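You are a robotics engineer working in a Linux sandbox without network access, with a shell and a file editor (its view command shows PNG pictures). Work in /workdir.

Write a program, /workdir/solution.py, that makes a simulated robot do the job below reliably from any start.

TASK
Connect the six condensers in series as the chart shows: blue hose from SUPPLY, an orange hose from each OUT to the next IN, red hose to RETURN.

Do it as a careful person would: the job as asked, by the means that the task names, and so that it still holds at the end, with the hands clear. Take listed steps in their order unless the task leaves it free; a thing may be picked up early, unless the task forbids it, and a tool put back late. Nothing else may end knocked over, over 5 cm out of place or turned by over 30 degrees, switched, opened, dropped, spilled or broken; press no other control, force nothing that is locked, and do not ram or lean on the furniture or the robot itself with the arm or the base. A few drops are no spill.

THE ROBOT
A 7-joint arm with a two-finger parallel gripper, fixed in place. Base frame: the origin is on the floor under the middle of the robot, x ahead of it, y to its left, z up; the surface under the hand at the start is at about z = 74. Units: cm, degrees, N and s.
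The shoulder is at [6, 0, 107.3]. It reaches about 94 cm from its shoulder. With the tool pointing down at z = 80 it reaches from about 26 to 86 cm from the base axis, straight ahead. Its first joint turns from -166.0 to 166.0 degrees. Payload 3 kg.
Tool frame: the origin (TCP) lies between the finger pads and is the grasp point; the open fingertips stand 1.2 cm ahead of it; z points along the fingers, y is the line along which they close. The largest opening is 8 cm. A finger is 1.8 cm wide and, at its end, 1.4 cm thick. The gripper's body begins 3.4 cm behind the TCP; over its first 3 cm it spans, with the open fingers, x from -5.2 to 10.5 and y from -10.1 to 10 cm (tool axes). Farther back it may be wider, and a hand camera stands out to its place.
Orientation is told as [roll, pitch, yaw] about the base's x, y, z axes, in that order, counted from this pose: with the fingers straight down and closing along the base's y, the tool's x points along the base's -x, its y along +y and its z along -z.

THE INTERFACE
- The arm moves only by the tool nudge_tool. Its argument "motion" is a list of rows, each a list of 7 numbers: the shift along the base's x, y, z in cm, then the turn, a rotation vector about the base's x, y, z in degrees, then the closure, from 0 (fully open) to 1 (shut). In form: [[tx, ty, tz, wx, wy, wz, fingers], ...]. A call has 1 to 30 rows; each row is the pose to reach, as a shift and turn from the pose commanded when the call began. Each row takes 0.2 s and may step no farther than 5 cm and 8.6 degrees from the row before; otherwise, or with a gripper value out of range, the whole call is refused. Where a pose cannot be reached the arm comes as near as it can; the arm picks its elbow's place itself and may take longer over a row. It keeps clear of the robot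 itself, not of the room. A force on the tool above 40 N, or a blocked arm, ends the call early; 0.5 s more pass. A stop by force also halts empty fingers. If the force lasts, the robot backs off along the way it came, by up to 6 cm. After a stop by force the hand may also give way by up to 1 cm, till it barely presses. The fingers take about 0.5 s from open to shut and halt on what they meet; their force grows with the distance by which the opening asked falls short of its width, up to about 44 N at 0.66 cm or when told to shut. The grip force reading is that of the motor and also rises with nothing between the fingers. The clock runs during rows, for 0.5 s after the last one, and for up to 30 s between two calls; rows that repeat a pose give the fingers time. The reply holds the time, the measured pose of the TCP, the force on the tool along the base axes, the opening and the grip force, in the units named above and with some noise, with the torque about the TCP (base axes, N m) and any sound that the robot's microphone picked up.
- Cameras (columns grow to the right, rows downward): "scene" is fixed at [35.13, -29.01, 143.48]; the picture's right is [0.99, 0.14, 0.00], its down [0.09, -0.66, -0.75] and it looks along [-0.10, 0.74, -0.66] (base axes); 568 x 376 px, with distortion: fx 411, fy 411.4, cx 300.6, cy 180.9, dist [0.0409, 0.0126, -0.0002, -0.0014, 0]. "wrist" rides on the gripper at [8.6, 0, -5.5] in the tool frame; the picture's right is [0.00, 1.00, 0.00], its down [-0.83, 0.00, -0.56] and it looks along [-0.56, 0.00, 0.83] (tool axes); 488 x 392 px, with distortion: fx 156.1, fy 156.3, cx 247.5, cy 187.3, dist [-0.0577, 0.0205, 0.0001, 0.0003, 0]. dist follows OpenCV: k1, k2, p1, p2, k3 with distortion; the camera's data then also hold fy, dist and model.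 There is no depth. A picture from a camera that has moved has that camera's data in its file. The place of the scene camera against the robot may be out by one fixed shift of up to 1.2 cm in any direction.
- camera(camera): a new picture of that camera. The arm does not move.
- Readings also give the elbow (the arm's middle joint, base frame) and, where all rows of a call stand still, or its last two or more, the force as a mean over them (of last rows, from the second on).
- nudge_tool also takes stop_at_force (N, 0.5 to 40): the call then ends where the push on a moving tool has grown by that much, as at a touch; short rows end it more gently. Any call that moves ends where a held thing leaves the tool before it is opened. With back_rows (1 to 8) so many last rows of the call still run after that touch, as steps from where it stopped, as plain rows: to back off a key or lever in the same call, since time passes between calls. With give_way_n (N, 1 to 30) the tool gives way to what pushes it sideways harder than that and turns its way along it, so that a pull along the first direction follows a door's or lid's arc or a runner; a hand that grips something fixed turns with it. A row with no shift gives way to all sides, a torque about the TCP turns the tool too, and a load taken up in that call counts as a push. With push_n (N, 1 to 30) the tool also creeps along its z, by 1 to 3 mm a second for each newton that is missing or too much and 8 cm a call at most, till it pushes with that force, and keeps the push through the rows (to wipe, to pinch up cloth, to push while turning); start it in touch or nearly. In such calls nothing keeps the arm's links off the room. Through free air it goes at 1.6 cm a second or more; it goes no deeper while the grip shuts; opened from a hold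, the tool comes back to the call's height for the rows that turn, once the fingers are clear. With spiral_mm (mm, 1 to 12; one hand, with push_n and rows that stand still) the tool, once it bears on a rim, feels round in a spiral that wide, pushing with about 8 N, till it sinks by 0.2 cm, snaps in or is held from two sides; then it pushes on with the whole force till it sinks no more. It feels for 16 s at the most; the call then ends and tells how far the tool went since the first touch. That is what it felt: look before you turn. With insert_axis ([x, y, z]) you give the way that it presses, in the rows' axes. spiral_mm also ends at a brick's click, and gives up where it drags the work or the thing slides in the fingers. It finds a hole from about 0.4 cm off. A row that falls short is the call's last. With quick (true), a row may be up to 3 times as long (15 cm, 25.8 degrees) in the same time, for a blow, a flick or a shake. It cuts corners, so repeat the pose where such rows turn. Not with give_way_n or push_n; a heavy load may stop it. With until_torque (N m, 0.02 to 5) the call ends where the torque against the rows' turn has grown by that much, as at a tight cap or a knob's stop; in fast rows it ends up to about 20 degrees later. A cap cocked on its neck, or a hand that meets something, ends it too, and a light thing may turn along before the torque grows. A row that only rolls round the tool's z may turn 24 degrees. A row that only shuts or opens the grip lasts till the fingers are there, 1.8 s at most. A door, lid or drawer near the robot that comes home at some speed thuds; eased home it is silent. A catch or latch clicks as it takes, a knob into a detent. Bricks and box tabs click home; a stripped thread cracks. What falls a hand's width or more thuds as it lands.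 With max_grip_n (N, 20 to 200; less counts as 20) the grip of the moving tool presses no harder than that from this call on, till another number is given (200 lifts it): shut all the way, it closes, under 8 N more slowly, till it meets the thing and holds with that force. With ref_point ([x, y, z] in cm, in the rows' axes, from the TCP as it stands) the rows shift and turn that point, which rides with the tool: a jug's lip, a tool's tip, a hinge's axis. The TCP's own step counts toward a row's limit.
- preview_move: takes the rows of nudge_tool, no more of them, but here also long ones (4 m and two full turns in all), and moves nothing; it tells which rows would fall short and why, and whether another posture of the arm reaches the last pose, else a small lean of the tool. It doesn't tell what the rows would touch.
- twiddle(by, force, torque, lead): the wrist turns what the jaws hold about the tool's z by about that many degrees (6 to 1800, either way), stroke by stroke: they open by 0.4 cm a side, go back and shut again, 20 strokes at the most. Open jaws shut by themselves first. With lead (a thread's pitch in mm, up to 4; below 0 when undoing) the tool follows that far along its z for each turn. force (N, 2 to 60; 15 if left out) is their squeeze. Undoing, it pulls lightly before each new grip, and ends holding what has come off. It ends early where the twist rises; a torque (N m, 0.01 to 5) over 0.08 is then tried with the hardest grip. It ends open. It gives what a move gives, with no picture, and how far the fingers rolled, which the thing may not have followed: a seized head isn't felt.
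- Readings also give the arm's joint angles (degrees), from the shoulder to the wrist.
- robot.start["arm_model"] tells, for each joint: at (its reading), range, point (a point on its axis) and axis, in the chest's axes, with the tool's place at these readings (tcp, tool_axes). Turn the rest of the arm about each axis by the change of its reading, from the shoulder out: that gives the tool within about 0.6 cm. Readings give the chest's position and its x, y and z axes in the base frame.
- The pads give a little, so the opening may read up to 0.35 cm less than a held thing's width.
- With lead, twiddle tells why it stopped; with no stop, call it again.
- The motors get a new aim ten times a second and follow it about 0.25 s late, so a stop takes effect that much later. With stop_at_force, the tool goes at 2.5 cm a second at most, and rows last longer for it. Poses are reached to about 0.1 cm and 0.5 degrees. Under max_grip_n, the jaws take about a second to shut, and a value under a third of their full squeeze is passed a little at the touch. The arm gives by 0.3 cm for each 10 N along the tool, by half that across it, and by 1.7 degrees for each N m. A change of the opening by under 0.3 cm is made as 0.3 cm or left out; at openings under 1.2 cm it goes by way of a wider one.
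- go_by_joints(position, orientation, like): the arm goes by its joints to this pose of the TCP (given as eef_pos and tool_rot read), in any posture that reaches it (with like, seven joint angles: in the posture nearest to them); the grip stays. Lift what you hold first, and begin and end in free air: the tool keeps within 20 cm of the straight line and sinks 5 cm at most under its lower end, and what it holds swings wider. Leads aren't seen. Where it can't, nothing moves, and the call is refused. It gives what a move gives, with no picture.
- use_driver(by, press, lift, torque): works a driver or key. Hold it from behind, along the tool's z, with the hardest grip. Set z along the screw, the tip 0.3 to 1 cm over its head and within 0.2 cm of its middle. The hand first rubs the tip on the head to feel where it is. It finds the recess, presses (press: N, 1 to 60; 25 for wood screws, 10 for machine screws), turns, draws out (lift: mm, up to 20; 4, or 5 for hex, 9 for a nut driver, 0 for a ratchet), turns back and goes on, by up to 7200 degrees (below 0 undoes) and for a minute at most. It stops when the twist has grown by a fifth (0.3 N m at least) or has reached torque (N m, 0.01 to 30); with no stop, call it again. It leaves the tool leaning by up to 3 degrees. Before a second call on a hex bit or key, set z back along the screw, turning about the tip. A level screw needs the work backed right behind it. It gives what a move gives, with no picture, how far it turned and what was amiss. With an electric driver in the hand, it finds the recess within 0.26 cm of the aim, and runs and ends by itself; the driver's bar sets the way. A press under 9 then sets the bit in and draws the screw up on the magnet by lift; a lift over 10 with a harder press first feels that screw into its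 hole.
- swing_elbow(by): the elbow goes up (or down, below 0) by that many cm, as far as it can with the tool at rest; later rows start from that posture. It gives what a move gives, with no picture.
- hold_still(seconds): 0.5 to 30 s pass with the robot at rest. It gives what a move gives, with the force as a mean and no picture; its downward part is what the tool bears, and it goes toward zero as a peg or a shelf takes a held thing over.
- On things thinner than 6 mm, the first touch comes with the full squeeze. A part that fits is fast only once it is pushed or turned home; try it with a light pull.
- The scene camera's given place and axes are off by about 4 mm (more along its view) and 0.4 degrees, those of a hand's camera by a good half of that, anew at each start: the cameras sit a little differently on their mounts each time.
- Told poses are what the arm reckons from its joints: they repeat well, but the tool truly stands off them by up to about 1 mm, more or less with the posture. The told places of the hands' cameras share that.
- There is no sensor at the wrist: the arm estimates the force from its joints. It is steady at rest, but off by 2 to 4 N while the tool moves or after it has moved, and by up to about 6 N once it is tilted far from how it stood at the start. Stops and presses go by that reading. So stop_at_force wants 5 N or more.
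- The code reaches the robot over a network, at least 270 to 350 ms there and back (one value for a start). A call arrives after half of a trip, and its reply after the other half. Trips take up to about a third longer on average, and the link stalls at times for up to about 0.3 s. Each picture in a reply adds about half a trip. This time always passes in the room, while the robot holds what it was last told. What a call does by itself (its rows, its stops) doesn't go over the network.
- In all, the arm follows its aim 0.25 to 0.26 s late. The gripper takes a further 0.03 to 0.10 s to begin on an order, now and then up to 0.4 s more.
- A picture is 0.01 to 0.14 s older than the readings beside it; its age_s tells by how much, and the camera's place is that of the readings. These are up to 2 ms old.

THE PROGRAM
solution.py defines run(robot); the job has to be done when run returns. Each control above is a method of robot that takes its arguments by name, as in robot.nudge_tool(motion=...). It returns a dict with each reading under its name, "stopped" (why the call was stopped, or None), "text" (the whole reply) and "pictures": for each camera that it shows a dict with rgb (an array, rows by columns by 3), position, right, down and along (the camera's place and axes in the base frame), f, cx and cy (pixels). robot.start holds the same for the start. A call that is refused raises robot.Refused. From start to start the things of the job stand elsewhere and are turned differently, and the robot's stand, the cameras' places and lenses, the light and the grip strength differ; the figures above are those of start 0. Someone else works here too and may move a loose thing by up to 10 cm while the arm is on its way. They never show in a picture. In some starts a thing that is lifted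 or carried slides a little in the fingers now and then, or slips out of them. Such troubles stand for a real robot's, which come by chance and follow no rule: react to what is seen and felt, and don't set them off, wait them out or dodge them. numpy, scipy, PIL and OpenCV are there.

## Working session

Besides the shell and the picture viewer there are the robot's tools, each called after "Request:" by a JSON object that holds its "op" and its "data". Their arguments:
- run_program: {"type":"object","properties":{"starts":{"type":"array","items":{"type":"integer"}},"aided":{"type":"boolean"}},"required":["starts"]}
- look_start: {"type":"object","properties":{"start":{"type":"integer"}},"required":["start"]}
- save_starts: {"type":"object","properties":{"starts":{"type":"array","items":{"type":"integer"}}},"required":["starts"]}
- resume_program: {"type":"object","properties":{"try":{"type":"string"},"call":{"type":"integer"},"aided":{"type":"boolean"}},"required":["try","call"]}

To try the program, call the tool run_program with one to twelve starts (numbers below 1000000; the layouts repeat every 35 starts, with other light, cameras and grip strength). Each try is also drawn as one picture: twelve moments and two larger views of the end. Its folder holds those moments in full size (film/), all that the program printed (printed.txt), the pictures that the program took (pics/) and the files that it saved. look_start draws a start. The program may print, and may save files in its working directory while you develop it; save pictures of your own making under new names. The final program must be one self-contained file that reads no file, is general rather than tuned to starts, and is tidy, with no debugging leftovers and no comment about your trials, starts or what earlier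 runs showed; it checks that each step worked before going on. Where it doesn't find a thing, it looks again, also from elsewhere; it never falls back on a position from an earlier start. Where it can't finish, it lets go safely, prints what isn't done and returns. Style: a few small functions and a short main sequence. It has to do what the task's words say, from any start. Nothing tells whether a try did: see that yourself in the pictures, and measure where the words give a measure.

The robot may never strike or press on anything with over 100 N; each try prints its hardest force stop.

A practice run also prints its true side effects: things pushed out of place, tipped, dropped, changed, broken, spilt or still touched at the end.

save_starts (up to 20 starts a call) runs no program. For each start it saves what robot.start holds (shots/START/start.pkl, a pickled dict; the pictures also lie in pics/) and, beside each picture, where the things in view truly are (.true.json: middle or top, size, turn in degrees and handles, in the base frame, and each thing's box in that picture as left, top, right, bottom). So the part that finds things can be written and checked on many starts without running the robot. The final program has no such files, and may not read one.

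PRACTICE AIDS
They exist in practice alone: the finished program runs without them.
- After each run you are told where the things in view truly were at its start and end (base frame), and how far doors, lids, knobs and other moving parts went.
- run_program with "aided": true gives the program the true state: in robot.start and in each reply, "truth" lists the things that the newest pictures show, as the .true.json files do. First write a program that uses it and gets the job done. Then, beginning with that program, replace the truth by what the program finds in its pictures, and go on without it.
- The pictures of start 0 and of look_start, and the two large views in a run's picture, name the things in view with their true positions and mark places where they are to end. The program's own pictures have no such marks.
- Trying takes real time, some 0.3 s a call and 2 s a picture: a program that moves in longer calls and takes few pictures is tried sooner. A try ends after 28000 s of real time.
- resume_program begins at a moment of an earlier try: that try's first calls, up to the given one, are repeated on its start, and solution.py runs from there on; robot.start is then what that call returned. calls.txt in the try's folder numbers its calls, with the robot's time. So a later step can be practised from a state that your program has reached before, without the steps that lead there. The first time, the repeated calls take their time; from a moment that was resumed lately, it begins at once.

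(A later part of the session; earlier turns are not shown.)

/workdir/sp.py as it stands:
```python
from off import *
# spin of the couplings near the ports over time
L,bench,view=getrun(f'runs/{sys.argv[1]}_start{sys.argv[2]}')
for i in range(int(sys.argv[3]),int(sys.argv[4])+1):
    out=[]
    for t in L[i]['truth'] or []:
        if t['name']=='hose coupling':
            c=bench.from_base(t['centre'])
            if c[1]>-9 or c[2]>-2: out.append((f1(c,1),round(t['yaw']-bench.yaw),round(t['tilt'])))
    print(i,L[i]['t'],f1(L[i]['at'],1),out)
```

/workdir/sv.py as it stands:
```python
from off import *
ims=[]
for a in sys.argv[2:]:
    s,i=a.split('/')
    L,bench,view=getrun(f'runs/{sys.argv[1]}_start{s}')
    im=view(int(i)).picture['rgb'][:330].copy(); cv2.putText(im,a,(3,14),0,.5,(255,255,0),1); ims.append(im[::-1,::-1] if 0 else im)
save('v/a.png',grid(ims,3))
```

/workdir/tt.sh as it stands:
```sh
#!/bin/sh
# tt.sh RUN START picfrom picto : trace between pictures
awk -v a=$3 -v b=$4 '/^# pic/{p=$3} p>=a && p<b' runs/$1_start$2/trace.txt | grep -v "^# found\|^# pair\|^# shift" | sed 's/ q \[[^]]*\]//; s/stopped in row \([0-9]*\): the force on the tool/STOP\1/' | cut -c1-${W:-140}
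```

```bash
cd /workdir && grep -n "EV fetch3" -A22 runs/026_start7/trace.txt | sed 's/ q \[[^]]*\]//; s/stopped in row \([0-9]*\): /STOP\1 /' | cut -c1-150; grep -n "EV fetch3" -m1 -A22 runs/026_start44/trace.txt | sed 's/ q \[[^]]*\]//; s/stopped in row \([0-9]*\): /STOP\1 /' | cut -c1-150; grep -h "leaves\|left the\|slipped" runs/026_start*/trace.txt | sed 's/ q \[[^]]*\]//; s/stopped in row \([0-9]*\): /STOP\1 /' | cut -c1-120
```

```text
861:# EV fetch3 [([22.0, -4.0, 2.0], 0.87)]
862-t 1011.7 [38.73, -12.98, 12.94] e 0.06 0.3 F [-2, 2, 0] g 2.59 0  
863-t 1013.7 [22.29, -12.98, 12.0] e 0.05 0.2 F [-1, 1, 1] g 2.59 0  
864-t 1015.0 [22.43, -8.37, 7.5] e 0.09 0.2 F [-1, 0, 0] g 2.59 0  
865-t 1018.2 [22.12, -4.75, 3.75] e 0.05 0.3 F [-2, 2, 1] g 2.59 0  
866-t 1019.6 [22.1, -3.86, 2.91] e 0.06 0.1 F [-1, 1, 2] g 2.59 0  
867-t 1020.9 [22.15, -3.53, 2.41] e 0.07 0.0 F [-1, 1, 2] g 2.59 0  
868-t 1023.3 [22.12, -3.53, 2.43] e 0.04 0.3 F [-1, 1, 2] g 0.52 20  
869-t 1031.1 [22.14, -3.54, 19.79] e 0.06 0.0 F [-2, 1, -2] g 0.49 37  
870-t 1032.1 [22.12, -3.54, 20.47] e 0.04 0.0 F [-1, 1, 0] g 0.49 37  
871-t 1034.4 [22.2, -13.99, 20.46] e 0.08 0.1 F [-1, 2, 0] g 0.49 37  
872-t 1038.4 [-0.01, -18.31, 2.55] e 0.06 0.4 F [-1, 1, 1] g 0.49 37  
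873-t 1042.0 [-0.04, -21.3, -3.44] e 0.08 0.1 F [-1, 4, 5] g 0.49 37  
874-t 1044.5 [-0.01, -21.26, -3.4] e 0.06 0.5 F [-1, 2, 0] g 2.39 0  
875-t 1046.7 [-0.07, -21.43, 4.43] e 0.25 0.6 F [0, 3, 0] g 2.39 0 thud 
876-t 1048.2 [-0.03, -21.39, 12.02] e 0.06 0.1 F [0, 2, -1] g 1.3 0  
877-t 1050.0 [-5.04, -13.99, 13.07] e 0.08 0.5 F [-1, 1, 0] g 1.3 0  
878-t 1051.0 [-5.05, -14.02, 12.92] e 0.09 0.3 F [-1, 1, 0] g 1.3 0  
879-t 1052.2 [-4.94, -13.94, 13.04] e 0.10 0.3 F [-1, 2, 0] g 1.3 0  
880-# pic 109 wall 1885
881-t 1054.6 [7.02, -17.06, 13.0] e 0.07 0.4 F [-2, 1, 0] g 1.3 0  
882-# pic 110 wall 1889
883-t 1057.1 [19.05, -13.99, 12.95] e 0.07 0.4 F [-2, 3, -1] g 1.3 0  
656:# EV fetch3 [([-4.0, -4.0, 0.0], 0.78)]
657-t 593.3 [13.92, -13.01, 13.01] e 0.08 0.1 F [1, 0, 1] g 2.55 0  
658-t 595.3 [-7.01, -12.94, 12.06] e 0.09 0.3 F [1, 0, -1] g 2.55 0  
659-t 596.8 [-7.11, -8.05, 4.77] e 0.10 0.5 F [1, 1, 0] g 2.55 0  
660-t 599.9 [-4.65, -4.73, 1.62] e 0.04 0.3 F [0, 0, -1] g 2.55 0  
661-t 601.3 [-4.09, -3.95, 0.81] e 0.06 0.0 F [-1, 0, 0] g 2.55 0  
662-t 602.5 [-3.88, -3.71, 0.52] e 0.11 0.0 F [-1, -1, 0] g 2.55 0  
663-t 604.8 [-3.86, -3.89, 0.88] e 0.40 0.5 F [3, -8, 6] g 0.54 18  
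664-t 612.5 [-3.85, -3.7, 17.97] e 0.38 0.6 F [0, -1, 0] g 0.51 37  
665-t 613.5 [-3.84, -3.71, 18.57] e 0.36 0.5 F [1, 0, -1] g 0.51 37  
666-t 615.8 [-3.8, -13.99, 18.45] e 0.13 0.2 F [-2, 0, -2] g 0.51 37  
667-t 619.7 [11.24, -16.81, 2.63] e 0.13 0.4 F [1, 2, 2] g 0.51 37  
668-t 623.2 [11.17, -19.78, -3.36] e 0.17 0.4 F [2, 2, 8] g 0.51 37  
669-t 625.3 [11.15, -19.78, -3.36] e 0.01 0.1 F [2, 2, 2] g 2.41 0  
670-t 627.4 [11.24, -19.78, 4.49] e 0.17 0.0 F [2, 1, 1] g 2.41 0 thud 
671-t 628.8 [11.28, -19.83, 12.0] e 0.06 0.2 F [2, 1, 2] g 1.29 0  
672-t 631.4 [-4.93, -13.94, 12.89] e 0.14 0.1 F [1, 0, 0] g 1.29 0  
673-t 632.4 [-5.08, -13.99, 13.01] e 0.08 0.2 F [1, 0, 0] g 1.29 0  
674-t 634.3 [-5.03, -14.07, 13.01] e 0.08 0.2 F [1, 0, 0] g 1.29 0  
675-# pic 69 wall 1216
676-t 636.7 [7.03, -17.0, 13.06] e 0.07 0.3 F [0, 0, 1] g 1.29 0  
677-# pic 70 wall 1220
678-t 639.0 [19.01, -13.98, 12.99] e 0.02 0.3 F [0, 0, 1] g 1.29 0  
t 244.1 [6.26, -23.88, -0.15] e 0.44 0.3 F [0, -2, 1] g 0.0 3  STOP4 the held thing left the tool; the commanded pose is
t 406.9 [21.83, -15.05, 0.67] e 7.02 38.8 F [2, 1, 0] g 0.0 0  STOP4 the held thing left the tool; the commanded pose is
t 110.8 [7.83, -13.94, 4.77] e 1.23 0.3 F [0, 2, -1] g 0.0 34  STOP5 the held thing left the tool; the commanded pose is
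t 1143.5 [39.55, -20.59, 5.97] e 0.04 0.4 F [0, 1, 0] g 0.0 33 thud STOP5 the held thing left the tool; the commanded po
t 1397.8 [42.74, -1.0, 3.96] e 0.05 0.4 F [1, -1, 1] g 0.0 31  STOP4 the held thing left the tool; the commanded pose is
t 1344.6 [8.5, -13.63, -2.46] e 0.25 0.1 F [1, 2, 2] g 0.03 0  STOP1 the held thing left the tool; the commanded pose is
t 1510.7 [14.23, -16.23, -0.03] e 0.26 1.8 F [0, 0, -1] g 0.0 2  STOP9 the held thing left the tool; the commanded pose 
t 2260.7 [19.33, -14.81, -2.13] e 0.27 0.4 F [0, 3, 9] g 0.0 0  STOP1 the held thing left the tool; the commanded pose i
t 1853.2 [42.41, -19.5, 5.98] e 0.06 0.2 F [4, 1, 2] g 0.0 25  STOP5 the held thing left the tool; the commanded pose is
t 1986.0 [31.14, -7.8, 4.58] e 1.75 0.3 F [0, 1, 0] g 0.0 10  STOP5 the held thing left the tool; the commanded pose is 
t 2108.2 [32.35, -4.06, 3.65] e 1.10 6.6 F [2, -1, 0] g 0.0 11  STOP4 the held thing left the tool; the commanded pose i
t 2791.3 [41.25, -16.2, 8.47] e 1.42 16.5 F [2, 1, 0] g 0.0 25 thud STOP5 the held thing left the tool; the commanded po
t 985.5 [23.7, -13.33, 13.7] e 9.21 0.3 F [-2, 1, -1] g 0.0 15 thud STOP4 the held thing left the tool; the commanded po
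t 1352.8 [1.44, -25.14, -2.24] e 0.04 0.1 F [-1, 4, 10] g 0.0 0  STOP1 the held thing left the tool; the commanded pose 
t 1447.2 [40.53, -10.96, 12.47] e 11.17 0.3 F [-1, 1, 0] g 0.0 19 thud, thud STOP3 the held thing left the tool; the com
t 1712.1 [48.52, -16.16, 5.97] e 0.07 0.1 F [-3, 1, 0] g 0.0 25  STOP5 the held thing left the tool; the commanded pose 
```

```bash
cd /workdir && python3 sv.py 026 14/184 14/187 14/190 14/191 14/192 14/195 14/196 14/197 14/204 19/160 19/161 19/167; python3 sp.py 026 14 195 197; W=130 ./tt.sh 026 14 195 198 | grep -v "^t.*g 1.3" | head -24;  grep "# seat 2 " runs/026_start19/trace.txt
```

```text
195 1871.6 [40.9, -6.4, 2.6] [([-0.0, -0.1, 0.8], 8, 1), ([4.7, -0.1, 0.8], -1, 1), ([7.9, -0.2, 0.9], 13, 1), ([11.7, -0.1, 0.9], 6, 1), ([28.9, -0.1, 0.8], -53, 1), ([32.6, -0.1, 0.9], -43, 3), ([35.8, -0.1, 0.8], 27, 2), ([40.6, -4.8, -0.2], -2, 62), ([21.9, -0.1, 0.8], -15, 1), ([25.6, -0.1, 0.8], 3, 1)]
196 1885.9 [39.7, -0.7, 4.7] [([-0.0, -0.1, 0.8], 8, 1), ([4.7, -0.1, 0.8], -1, 1), ([7.9, -0.2, 0.9], 13, 1), ([11.7, -0.1, 0.9], 6, 1), ([28.9, -0.1, 0.8], -53, 1), ([32.6, -0.1, 0.9], -43, 3), ([35.9, 0.0, 0.9], 27, 5), ([39.6, -0.2, 4.9], 8, 37), ([21.9, -0.1, 0.8], -15, 1), ([25.6, -0.1, 0.8], 3, 1)]
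197 1958.2 [37.9, -8.8, 3.2] [([-0.0, -0.1, 0.8], 8, 1), ([4.7, -0.1, 0.8], -1, 1), ([7.9, -0.2, 0.9], 13, 1), ([11.7, -0.1, 0.9], 6, 1), ([28.9, -0.1, 0.8], -53, 1), ([32.6, -0.1, 0.9], -43, 2), ([35.8, -0.2, 0.9], 25, 3), ([37.8, -8.2, 3.0], 4, 69), ([21.9, -0.1, 0.8], -15, 0), ([25.6, -0.1, 0.8], 2, 1)]
# pic 195 wall 3371
# close [40.79, -4.52, -0.24] [0.03, -0.72, -0.69] -> [40.78, -4.51, -0.23] [0.04, -0.72, -0.69] [40.55, -4.53, 0.02] 0.83
t 1873.8 [40.79, -5.5, 1.77] e 0.06 0.3 F [0, -2, 0] g 2.58 0  
t 1875.2 [40.71, -4.59, 0.86] e 0.08 0.0 F [0, -3, -1] g 2.58 0  
t 1876.6 [40.79, -4.41, 0.69] e 0.33 0.1 F [2, -3, 0] g 2.58 0  STOP2 changed by as much as was asked; the commanded pose now lies
t 1878.0 [40.81, -4.44, 0.69] e 0.03 0.3 F [2, -3, 0] g 1.2 18  
t 1879.6 [40.83, -4.45, 0.7] e 0.02 0.1 F [2, -3, -1] g 1.18 31  
# held [0.02, 0.0, 0.93] [0.7, 0.0, 0.72]
t 1881.2 [40.76, -4.49, 3.98] e 0.08 0.1 F [0, 0, -2] g 1.18 31  
t 1883.7 [39.74, -6.58, 4.68] e 0.09 0.0 F [1, -1, -2] g 1.18 31  
t 1885.9 [39.68, -0.73, 4.69] e 0.10 0.2 F [1, -5, -2] g 1.18 31  
# pic 196 wall 3420
# in hand [0.02, 0.0, 0.93] [0.7, 0.0, 0.72] -> [-0.81, 0.01, 0.12] 44.6 1.1
t 1888.1 [39.75, -0.63, 2.56] e 0.08 0.4 F [1, -3, -2] g 1.18 31  
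t 1889.5 [39.67, -0.73, 1.99] e 0.07 0.3 F [1, -2, -2] g 1.18 31  
t 1892.5 [39.67, -0.67, 1.33] e 0.41 0.5 F [2, -2, 8] g 1.18 31  
# poke [0.0, 0.0, 0.0] [-0.04, 0.02, -0.19]
t 1895.0 [39.67, -0.69, 1.32] e 1.10 0.8 F [4, -3, 26] g 1.18 31  
t 1896.8 [39.68, -0.69, 1.87] e 0.03 0.5 F [1, -2, -3] g 1.18 31  
t 1898.3 [39.73, -0.99, 1.87] e 0.02 0.3 F [1, -2, -3] g 1.18 30  
t 1901.3 [39.69, -0.96, 1.34] e 0.58 0.6 F [2, -2, 12] g 1.18 31  
# poke [0.0, -0.3, 0.0] [-0.02, -0.27, -0.02]
t 1902.8 [39.66, -0.96, 1.86] e 0.06 0.3 F [1, -1, -3] g 1.18 31  
t 1904.2 [39.8, -0.36, 1.83] e 0.10 0.3 F [1, -1, -3] g 1.18 31  
# seat 2 [-0.08, -0.05, -0.02] True 0.56
# seat 2 [-0.12, -0.05, -0.01] True 0.54
# seat 2 [-0.07, 0.02, 0.02] False 0.54
```

View /workdir/v/a.png

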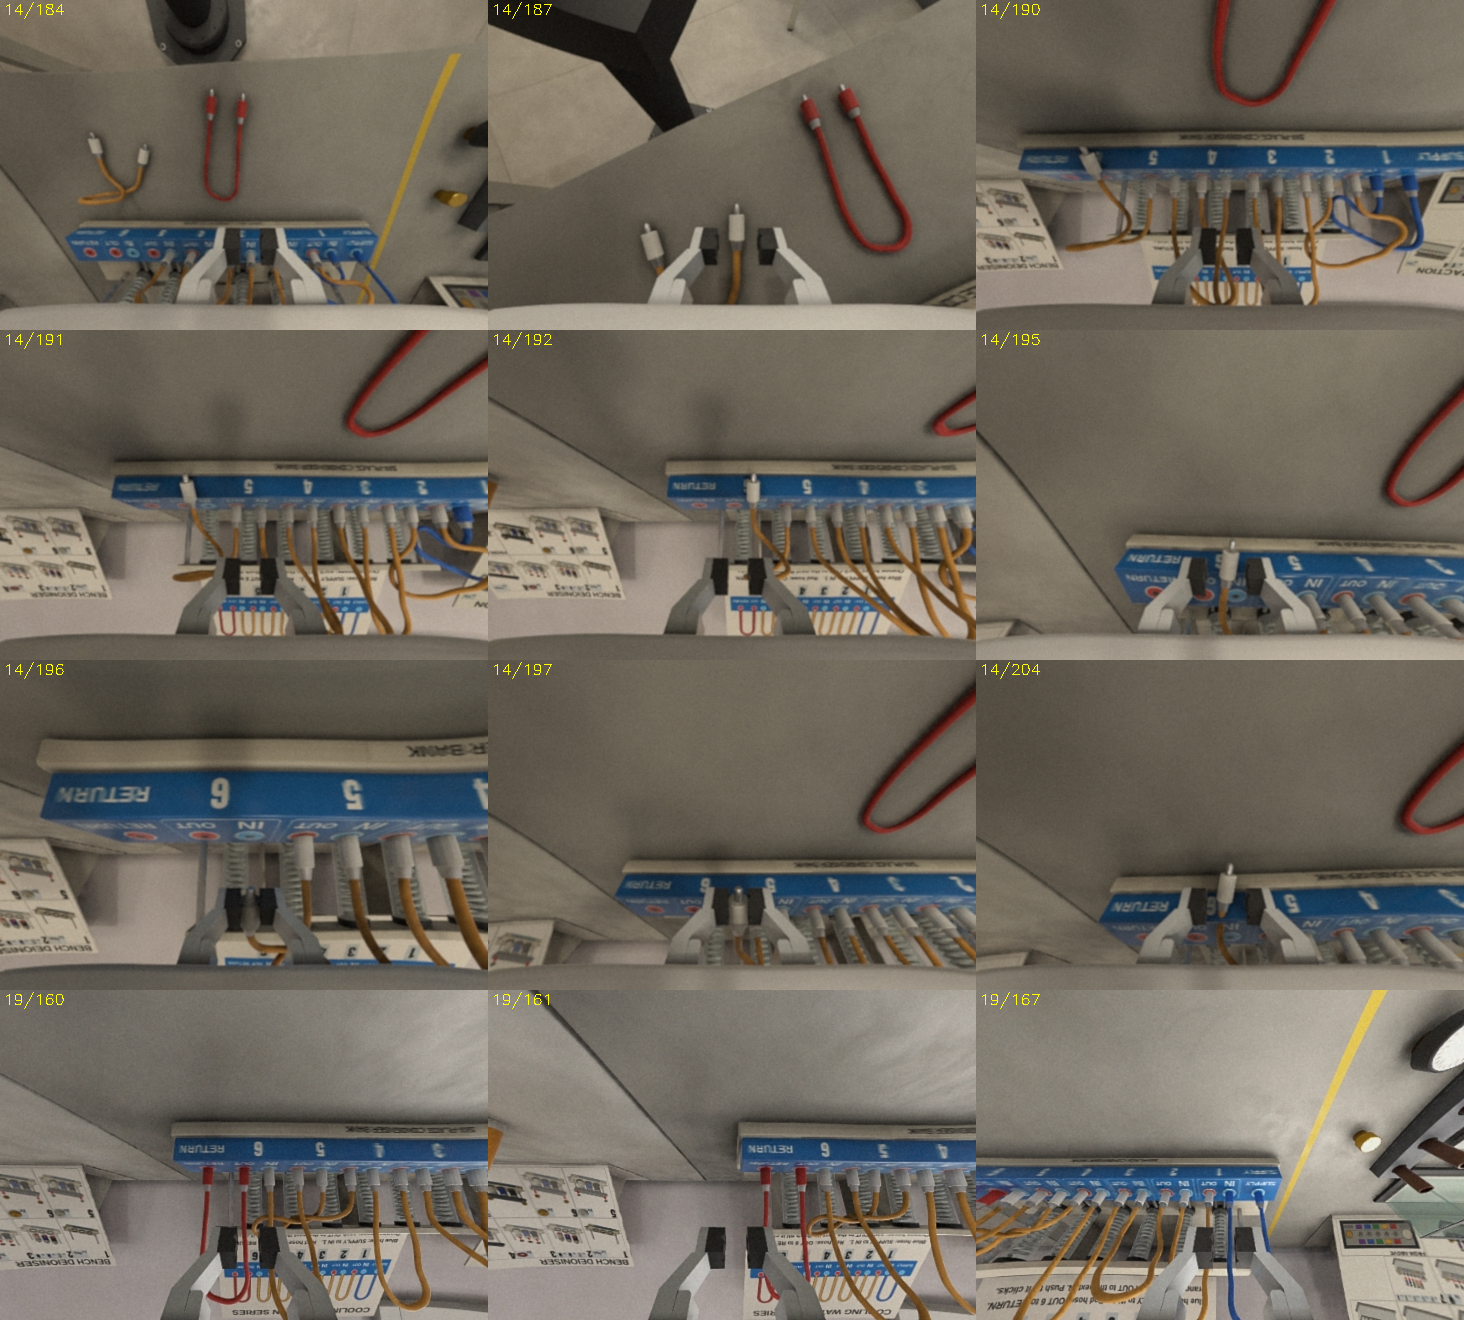

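```bash
cd /workdir && python3 sv.py 026 48/150 48/162 48/165 48/166 48/167 48/176 48/177 48/180 48/184 48/188 48/205 48/209; W=130 ./tt.sh 026 48 148 150 | grep -v "^t.*g 1.3" | tail -22; W=130 ./tt.sh 026 48 169 170 | head -14; W=150 ./tt.sh 026 48 179 182 | head -44
```

```text
# held [-0.24, 0.0, 1.15] [0.7, -0.0, 0.72]
t 1707.7 [32.46, -5.19, 3.98] e 0.09 0.1 F [0, -4, -2] g 1.17 32  
t 1709.3 [28.88, -5.06, 4.66] e 0.09 0.5 F [-1, -1, -1] g 1.17 32  
t 1711.4 [28.96, -1.04, 4.69] e 0.09 0.5 F [1, -3, 1] g 1.17 32  
# pic 149 wall 3653
# in hand [-0.24, 0.0, 1.15] [0.7, -0.0, 0.72] -> [-0.41, 0.0, 0.98] 45.98 1.1
t 1713.4 [28.84, -0.97, 3.37] e 0.08 0.4 F [1, -1, 0] g 1.17 32  
t 1714.8 [28.97, -1.05, 2.91] e 0.07 0.3 F [2, -2, 0] g 1.17 32  
t 1717.9 [28.88, -0.97, 2.08] e 0.30 0.3 F [2, -1, 6] g 1.16 32  
# poke [0.0, 0.0, 0.0] [-0.02, 0.06, -0.31]
t 1720.4 [28.91, -0.99, 1.81] e 0.73 0.7 F [1, -3, 16] g 1.16 32  
t 1721.9 [28.9, -1.0, 1.4] e 0.86 0.6 F [-1, -1, 1] g 1.16 32 snap STOP4 passed its limit at 40 N (the readings are from after the
t 1723.1 [28.9, -1.0, 1.39] e 0.14 0.0 F [-1, -1, 3] g 1.16 32  
t 1724.8 [28.88, -1.01, 1.39] e 0.02 0.2 F [-1, -1, 6] g 1.96 0  
t 1726.1 [28.85, -3.48, 1.62] e 0.17 0.1 F [1, -2, -1] g 1.96 0  
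t 1731.3 [28.92, -14.02, 3.69] e 0.10 0.2 F [4, 2, 1] g 1.96 0  
# LINK 10
t 1732.8 [28.91, -14.05, 11.96] e 0.05 0.1 F [3, 1, 0] g 1.27 0  
t 1734.5 [41.89, -15.49, 12.51] e 0.07 0.4 F [2, 1, 1] g 1.27 0  
t 1736.1 [55.04, -17.01, 13.01] e 0.04 0.6 F [4, 0, 1] g 1.27 0  
t 1737.4 [55.05, -17.02, 12.99] e 0.05 0.4 F [3, 0, 0] g 1.27 0  
t 1738.6 [54.97, -16.97, 12.98] e 0.04 0.4 F [3, 1, -1] g 1.27 0  
# pic 169 wall 3954
t 1911.0 [-3.67, -10.56, 7.43] e 0.12 0.4 F [1, -1, 1] g 1.3 0  
# pic 179 wall 3985
# seat 9 [-0.77, -0.27, 0.18] False 0.45
# seat 8 [-0.05, -0.35, -0.14] False 0.47
# seat 7 [-0.05, -0.06, 0.04] False 0.54
# seat 6 [-0.03, -0.04, 0.05] False 0.52
# seat 5 [-0.13, -0.1, 0.04] False 0.55
# seat 4 [0.1, -0.0, 0.14] False 0.58
# seat 3 [0.0, 0.02, 0.03] False 0.55
# seat 2 [-0.05, -0.04, 0.11] False 0.56
# seat 1 [-0.04, 0.05, 0.01] False 0.64
# seat 0 [-0.01, 0.0, 0.02] False 0.67
# EV lost[]
# EV anew9
# grasp (0.0, [32.7, -0.28, 1.75], [0.0, 0.69, -0.72], [0.0, 1.0, 0.0], 2.6, False)
t 1944.7 [14.69, -13.03, 12.97] e 0.07 0.1 F [3, 0, 0] g 2.6 0  
t 1946.8 [32.69, -13.03, 11.96] e 0.05 0.3 F [0, 0, -1] g 2.6 0  
t 1948.5 [32.6, -7.26, 1.78] e 0.10 0.3 F [0, -2, -1] g 2.6 0  
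t 1951.1 [32.77, -3.28, 1.78] e 0.08 0.3 F [1, -1, 0] g 2.6 0  
t 1952.7 [32.68, -2.04, 1.74] e 0.04 0.6 F [1, -3, -1] g 2.6 0  
t 1954.2 [32.64, -1.0, 1.8] e 0.15 0.3 F [1, -7, 0] g 2.63 1  
t 1955.7 [32.62, -0.37, 1.74] e 0.12 0.1 F [0, -9, 0] g 2.63 1  
t 1957.3 [31.98, -0.37, 1.77] e 0.64 0.4 F [-9, -6, 0] g 1.24 17  
t 1958.9 [31.98, -0.37, 1.77] e 0.00 0.3 F [-11, -6, 0] g 1.21 32  
# held [0.2, -0.0, 0.74] [0.69, -0.0, 0.72]
t 1960.4 [32.04, -0.36, 2.05] e 1.95 0.5 F [0, 4, 7] g 1.21 32  STOP3 passed its limit at 42 N (the readings are from after the stop); the commanded p
t 1961.8 [32.02, -0.6, 2.03] e 4.66 0.7 F [0, -3, -4] g 1.21 32  STOP3 passed its limit at 40 N (the readings are from after the stop); the commanded 
t 1963.4 [32.06, -0.59, 2.21] e 2.57 1.0 F [-1, -2, -4] g 1.19 32  STOP4 passed its limit at 43 N (the readings are from after the stop); the commande
# pic 180 wall 4042
# in hand [0.2, -0.0, 0.74] [0.69, -0.0, 0.72] -> [0.26, -0.0, 0.91] 47.06 1.1
t 1965.5 [32.07, -0.65, 2.24] e 1.70 1.2 F [-1, 3, -3] g 1.19 32  STOP2 passed its limit at 42 N (the readings are from after the stop); the commanded
t 1967.6 [32.08, -0.68, 2.23] e 1.26 1.2 F [-12, 3, -27] g 1.19 32  
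t 1969.8 [32.09, -0.71, 2.24] e 0.63 0.6 F [-22, 1, -27] g 1.2 32  
# poke [0.0, 0.0, 0.0] [-0.61, -0.17, -0.58]
t 1972.3 [32.09, -0.73, 2.24] e 0.97 0.7 F [-21, 0, -11] g 1.2 32  
t 1974.0 [32.45, -0.7, 2.33] e 0.65 0.2 F [0, 2, -3] g 1.19 32  STOP4 passed its limit at 43 N (the readings are from after the stop); the commanded p
t 1975.7 [32.47, -0.71, 2.33] e 0.64 0.5 F [-6, 7, -16] g 1.19 32  
t 1978.0 [32.47, -0.73, 2.33] e 0.57 0.5 F [-9, 8, -5] g 1.19 32  
# poke [0.0, -0.3, 0.0] [-0.22, -0.19, -0.09]
t 1979.4 [32.47, -0.75, 2.34] e 0.58 0.2 F [-11, 10, -28] g 1.19 32  
t 1981.0 [32.45, -0.78, 2.38] e 0.76 0.7 F [-3, 2, -4] g 1.19 32  STOP4 passed its limit at 40 N (the readings are from after the stop); the commanded
t 1982.7 [32.44, -0.86, 3.09] e 1.09 0.7 F [-2, -4, -29] g 1.21 32  
t 1983.9 [32.47, -0.82, 3.45] e 7.18 34.8 F [-1, 2, -2] g 1.16 32  STOP2 passed its limit at 40 N (the readings are from after the stop); the commande
# pic 181 wall 4113
t 1986.0 [31.14, -7.8, 4.58] e 1.75 0.3 F [0, 1, 0] g 0.0 10  stopped in row 5: the held thing left the tool; the commanded pose is now the measured o
```

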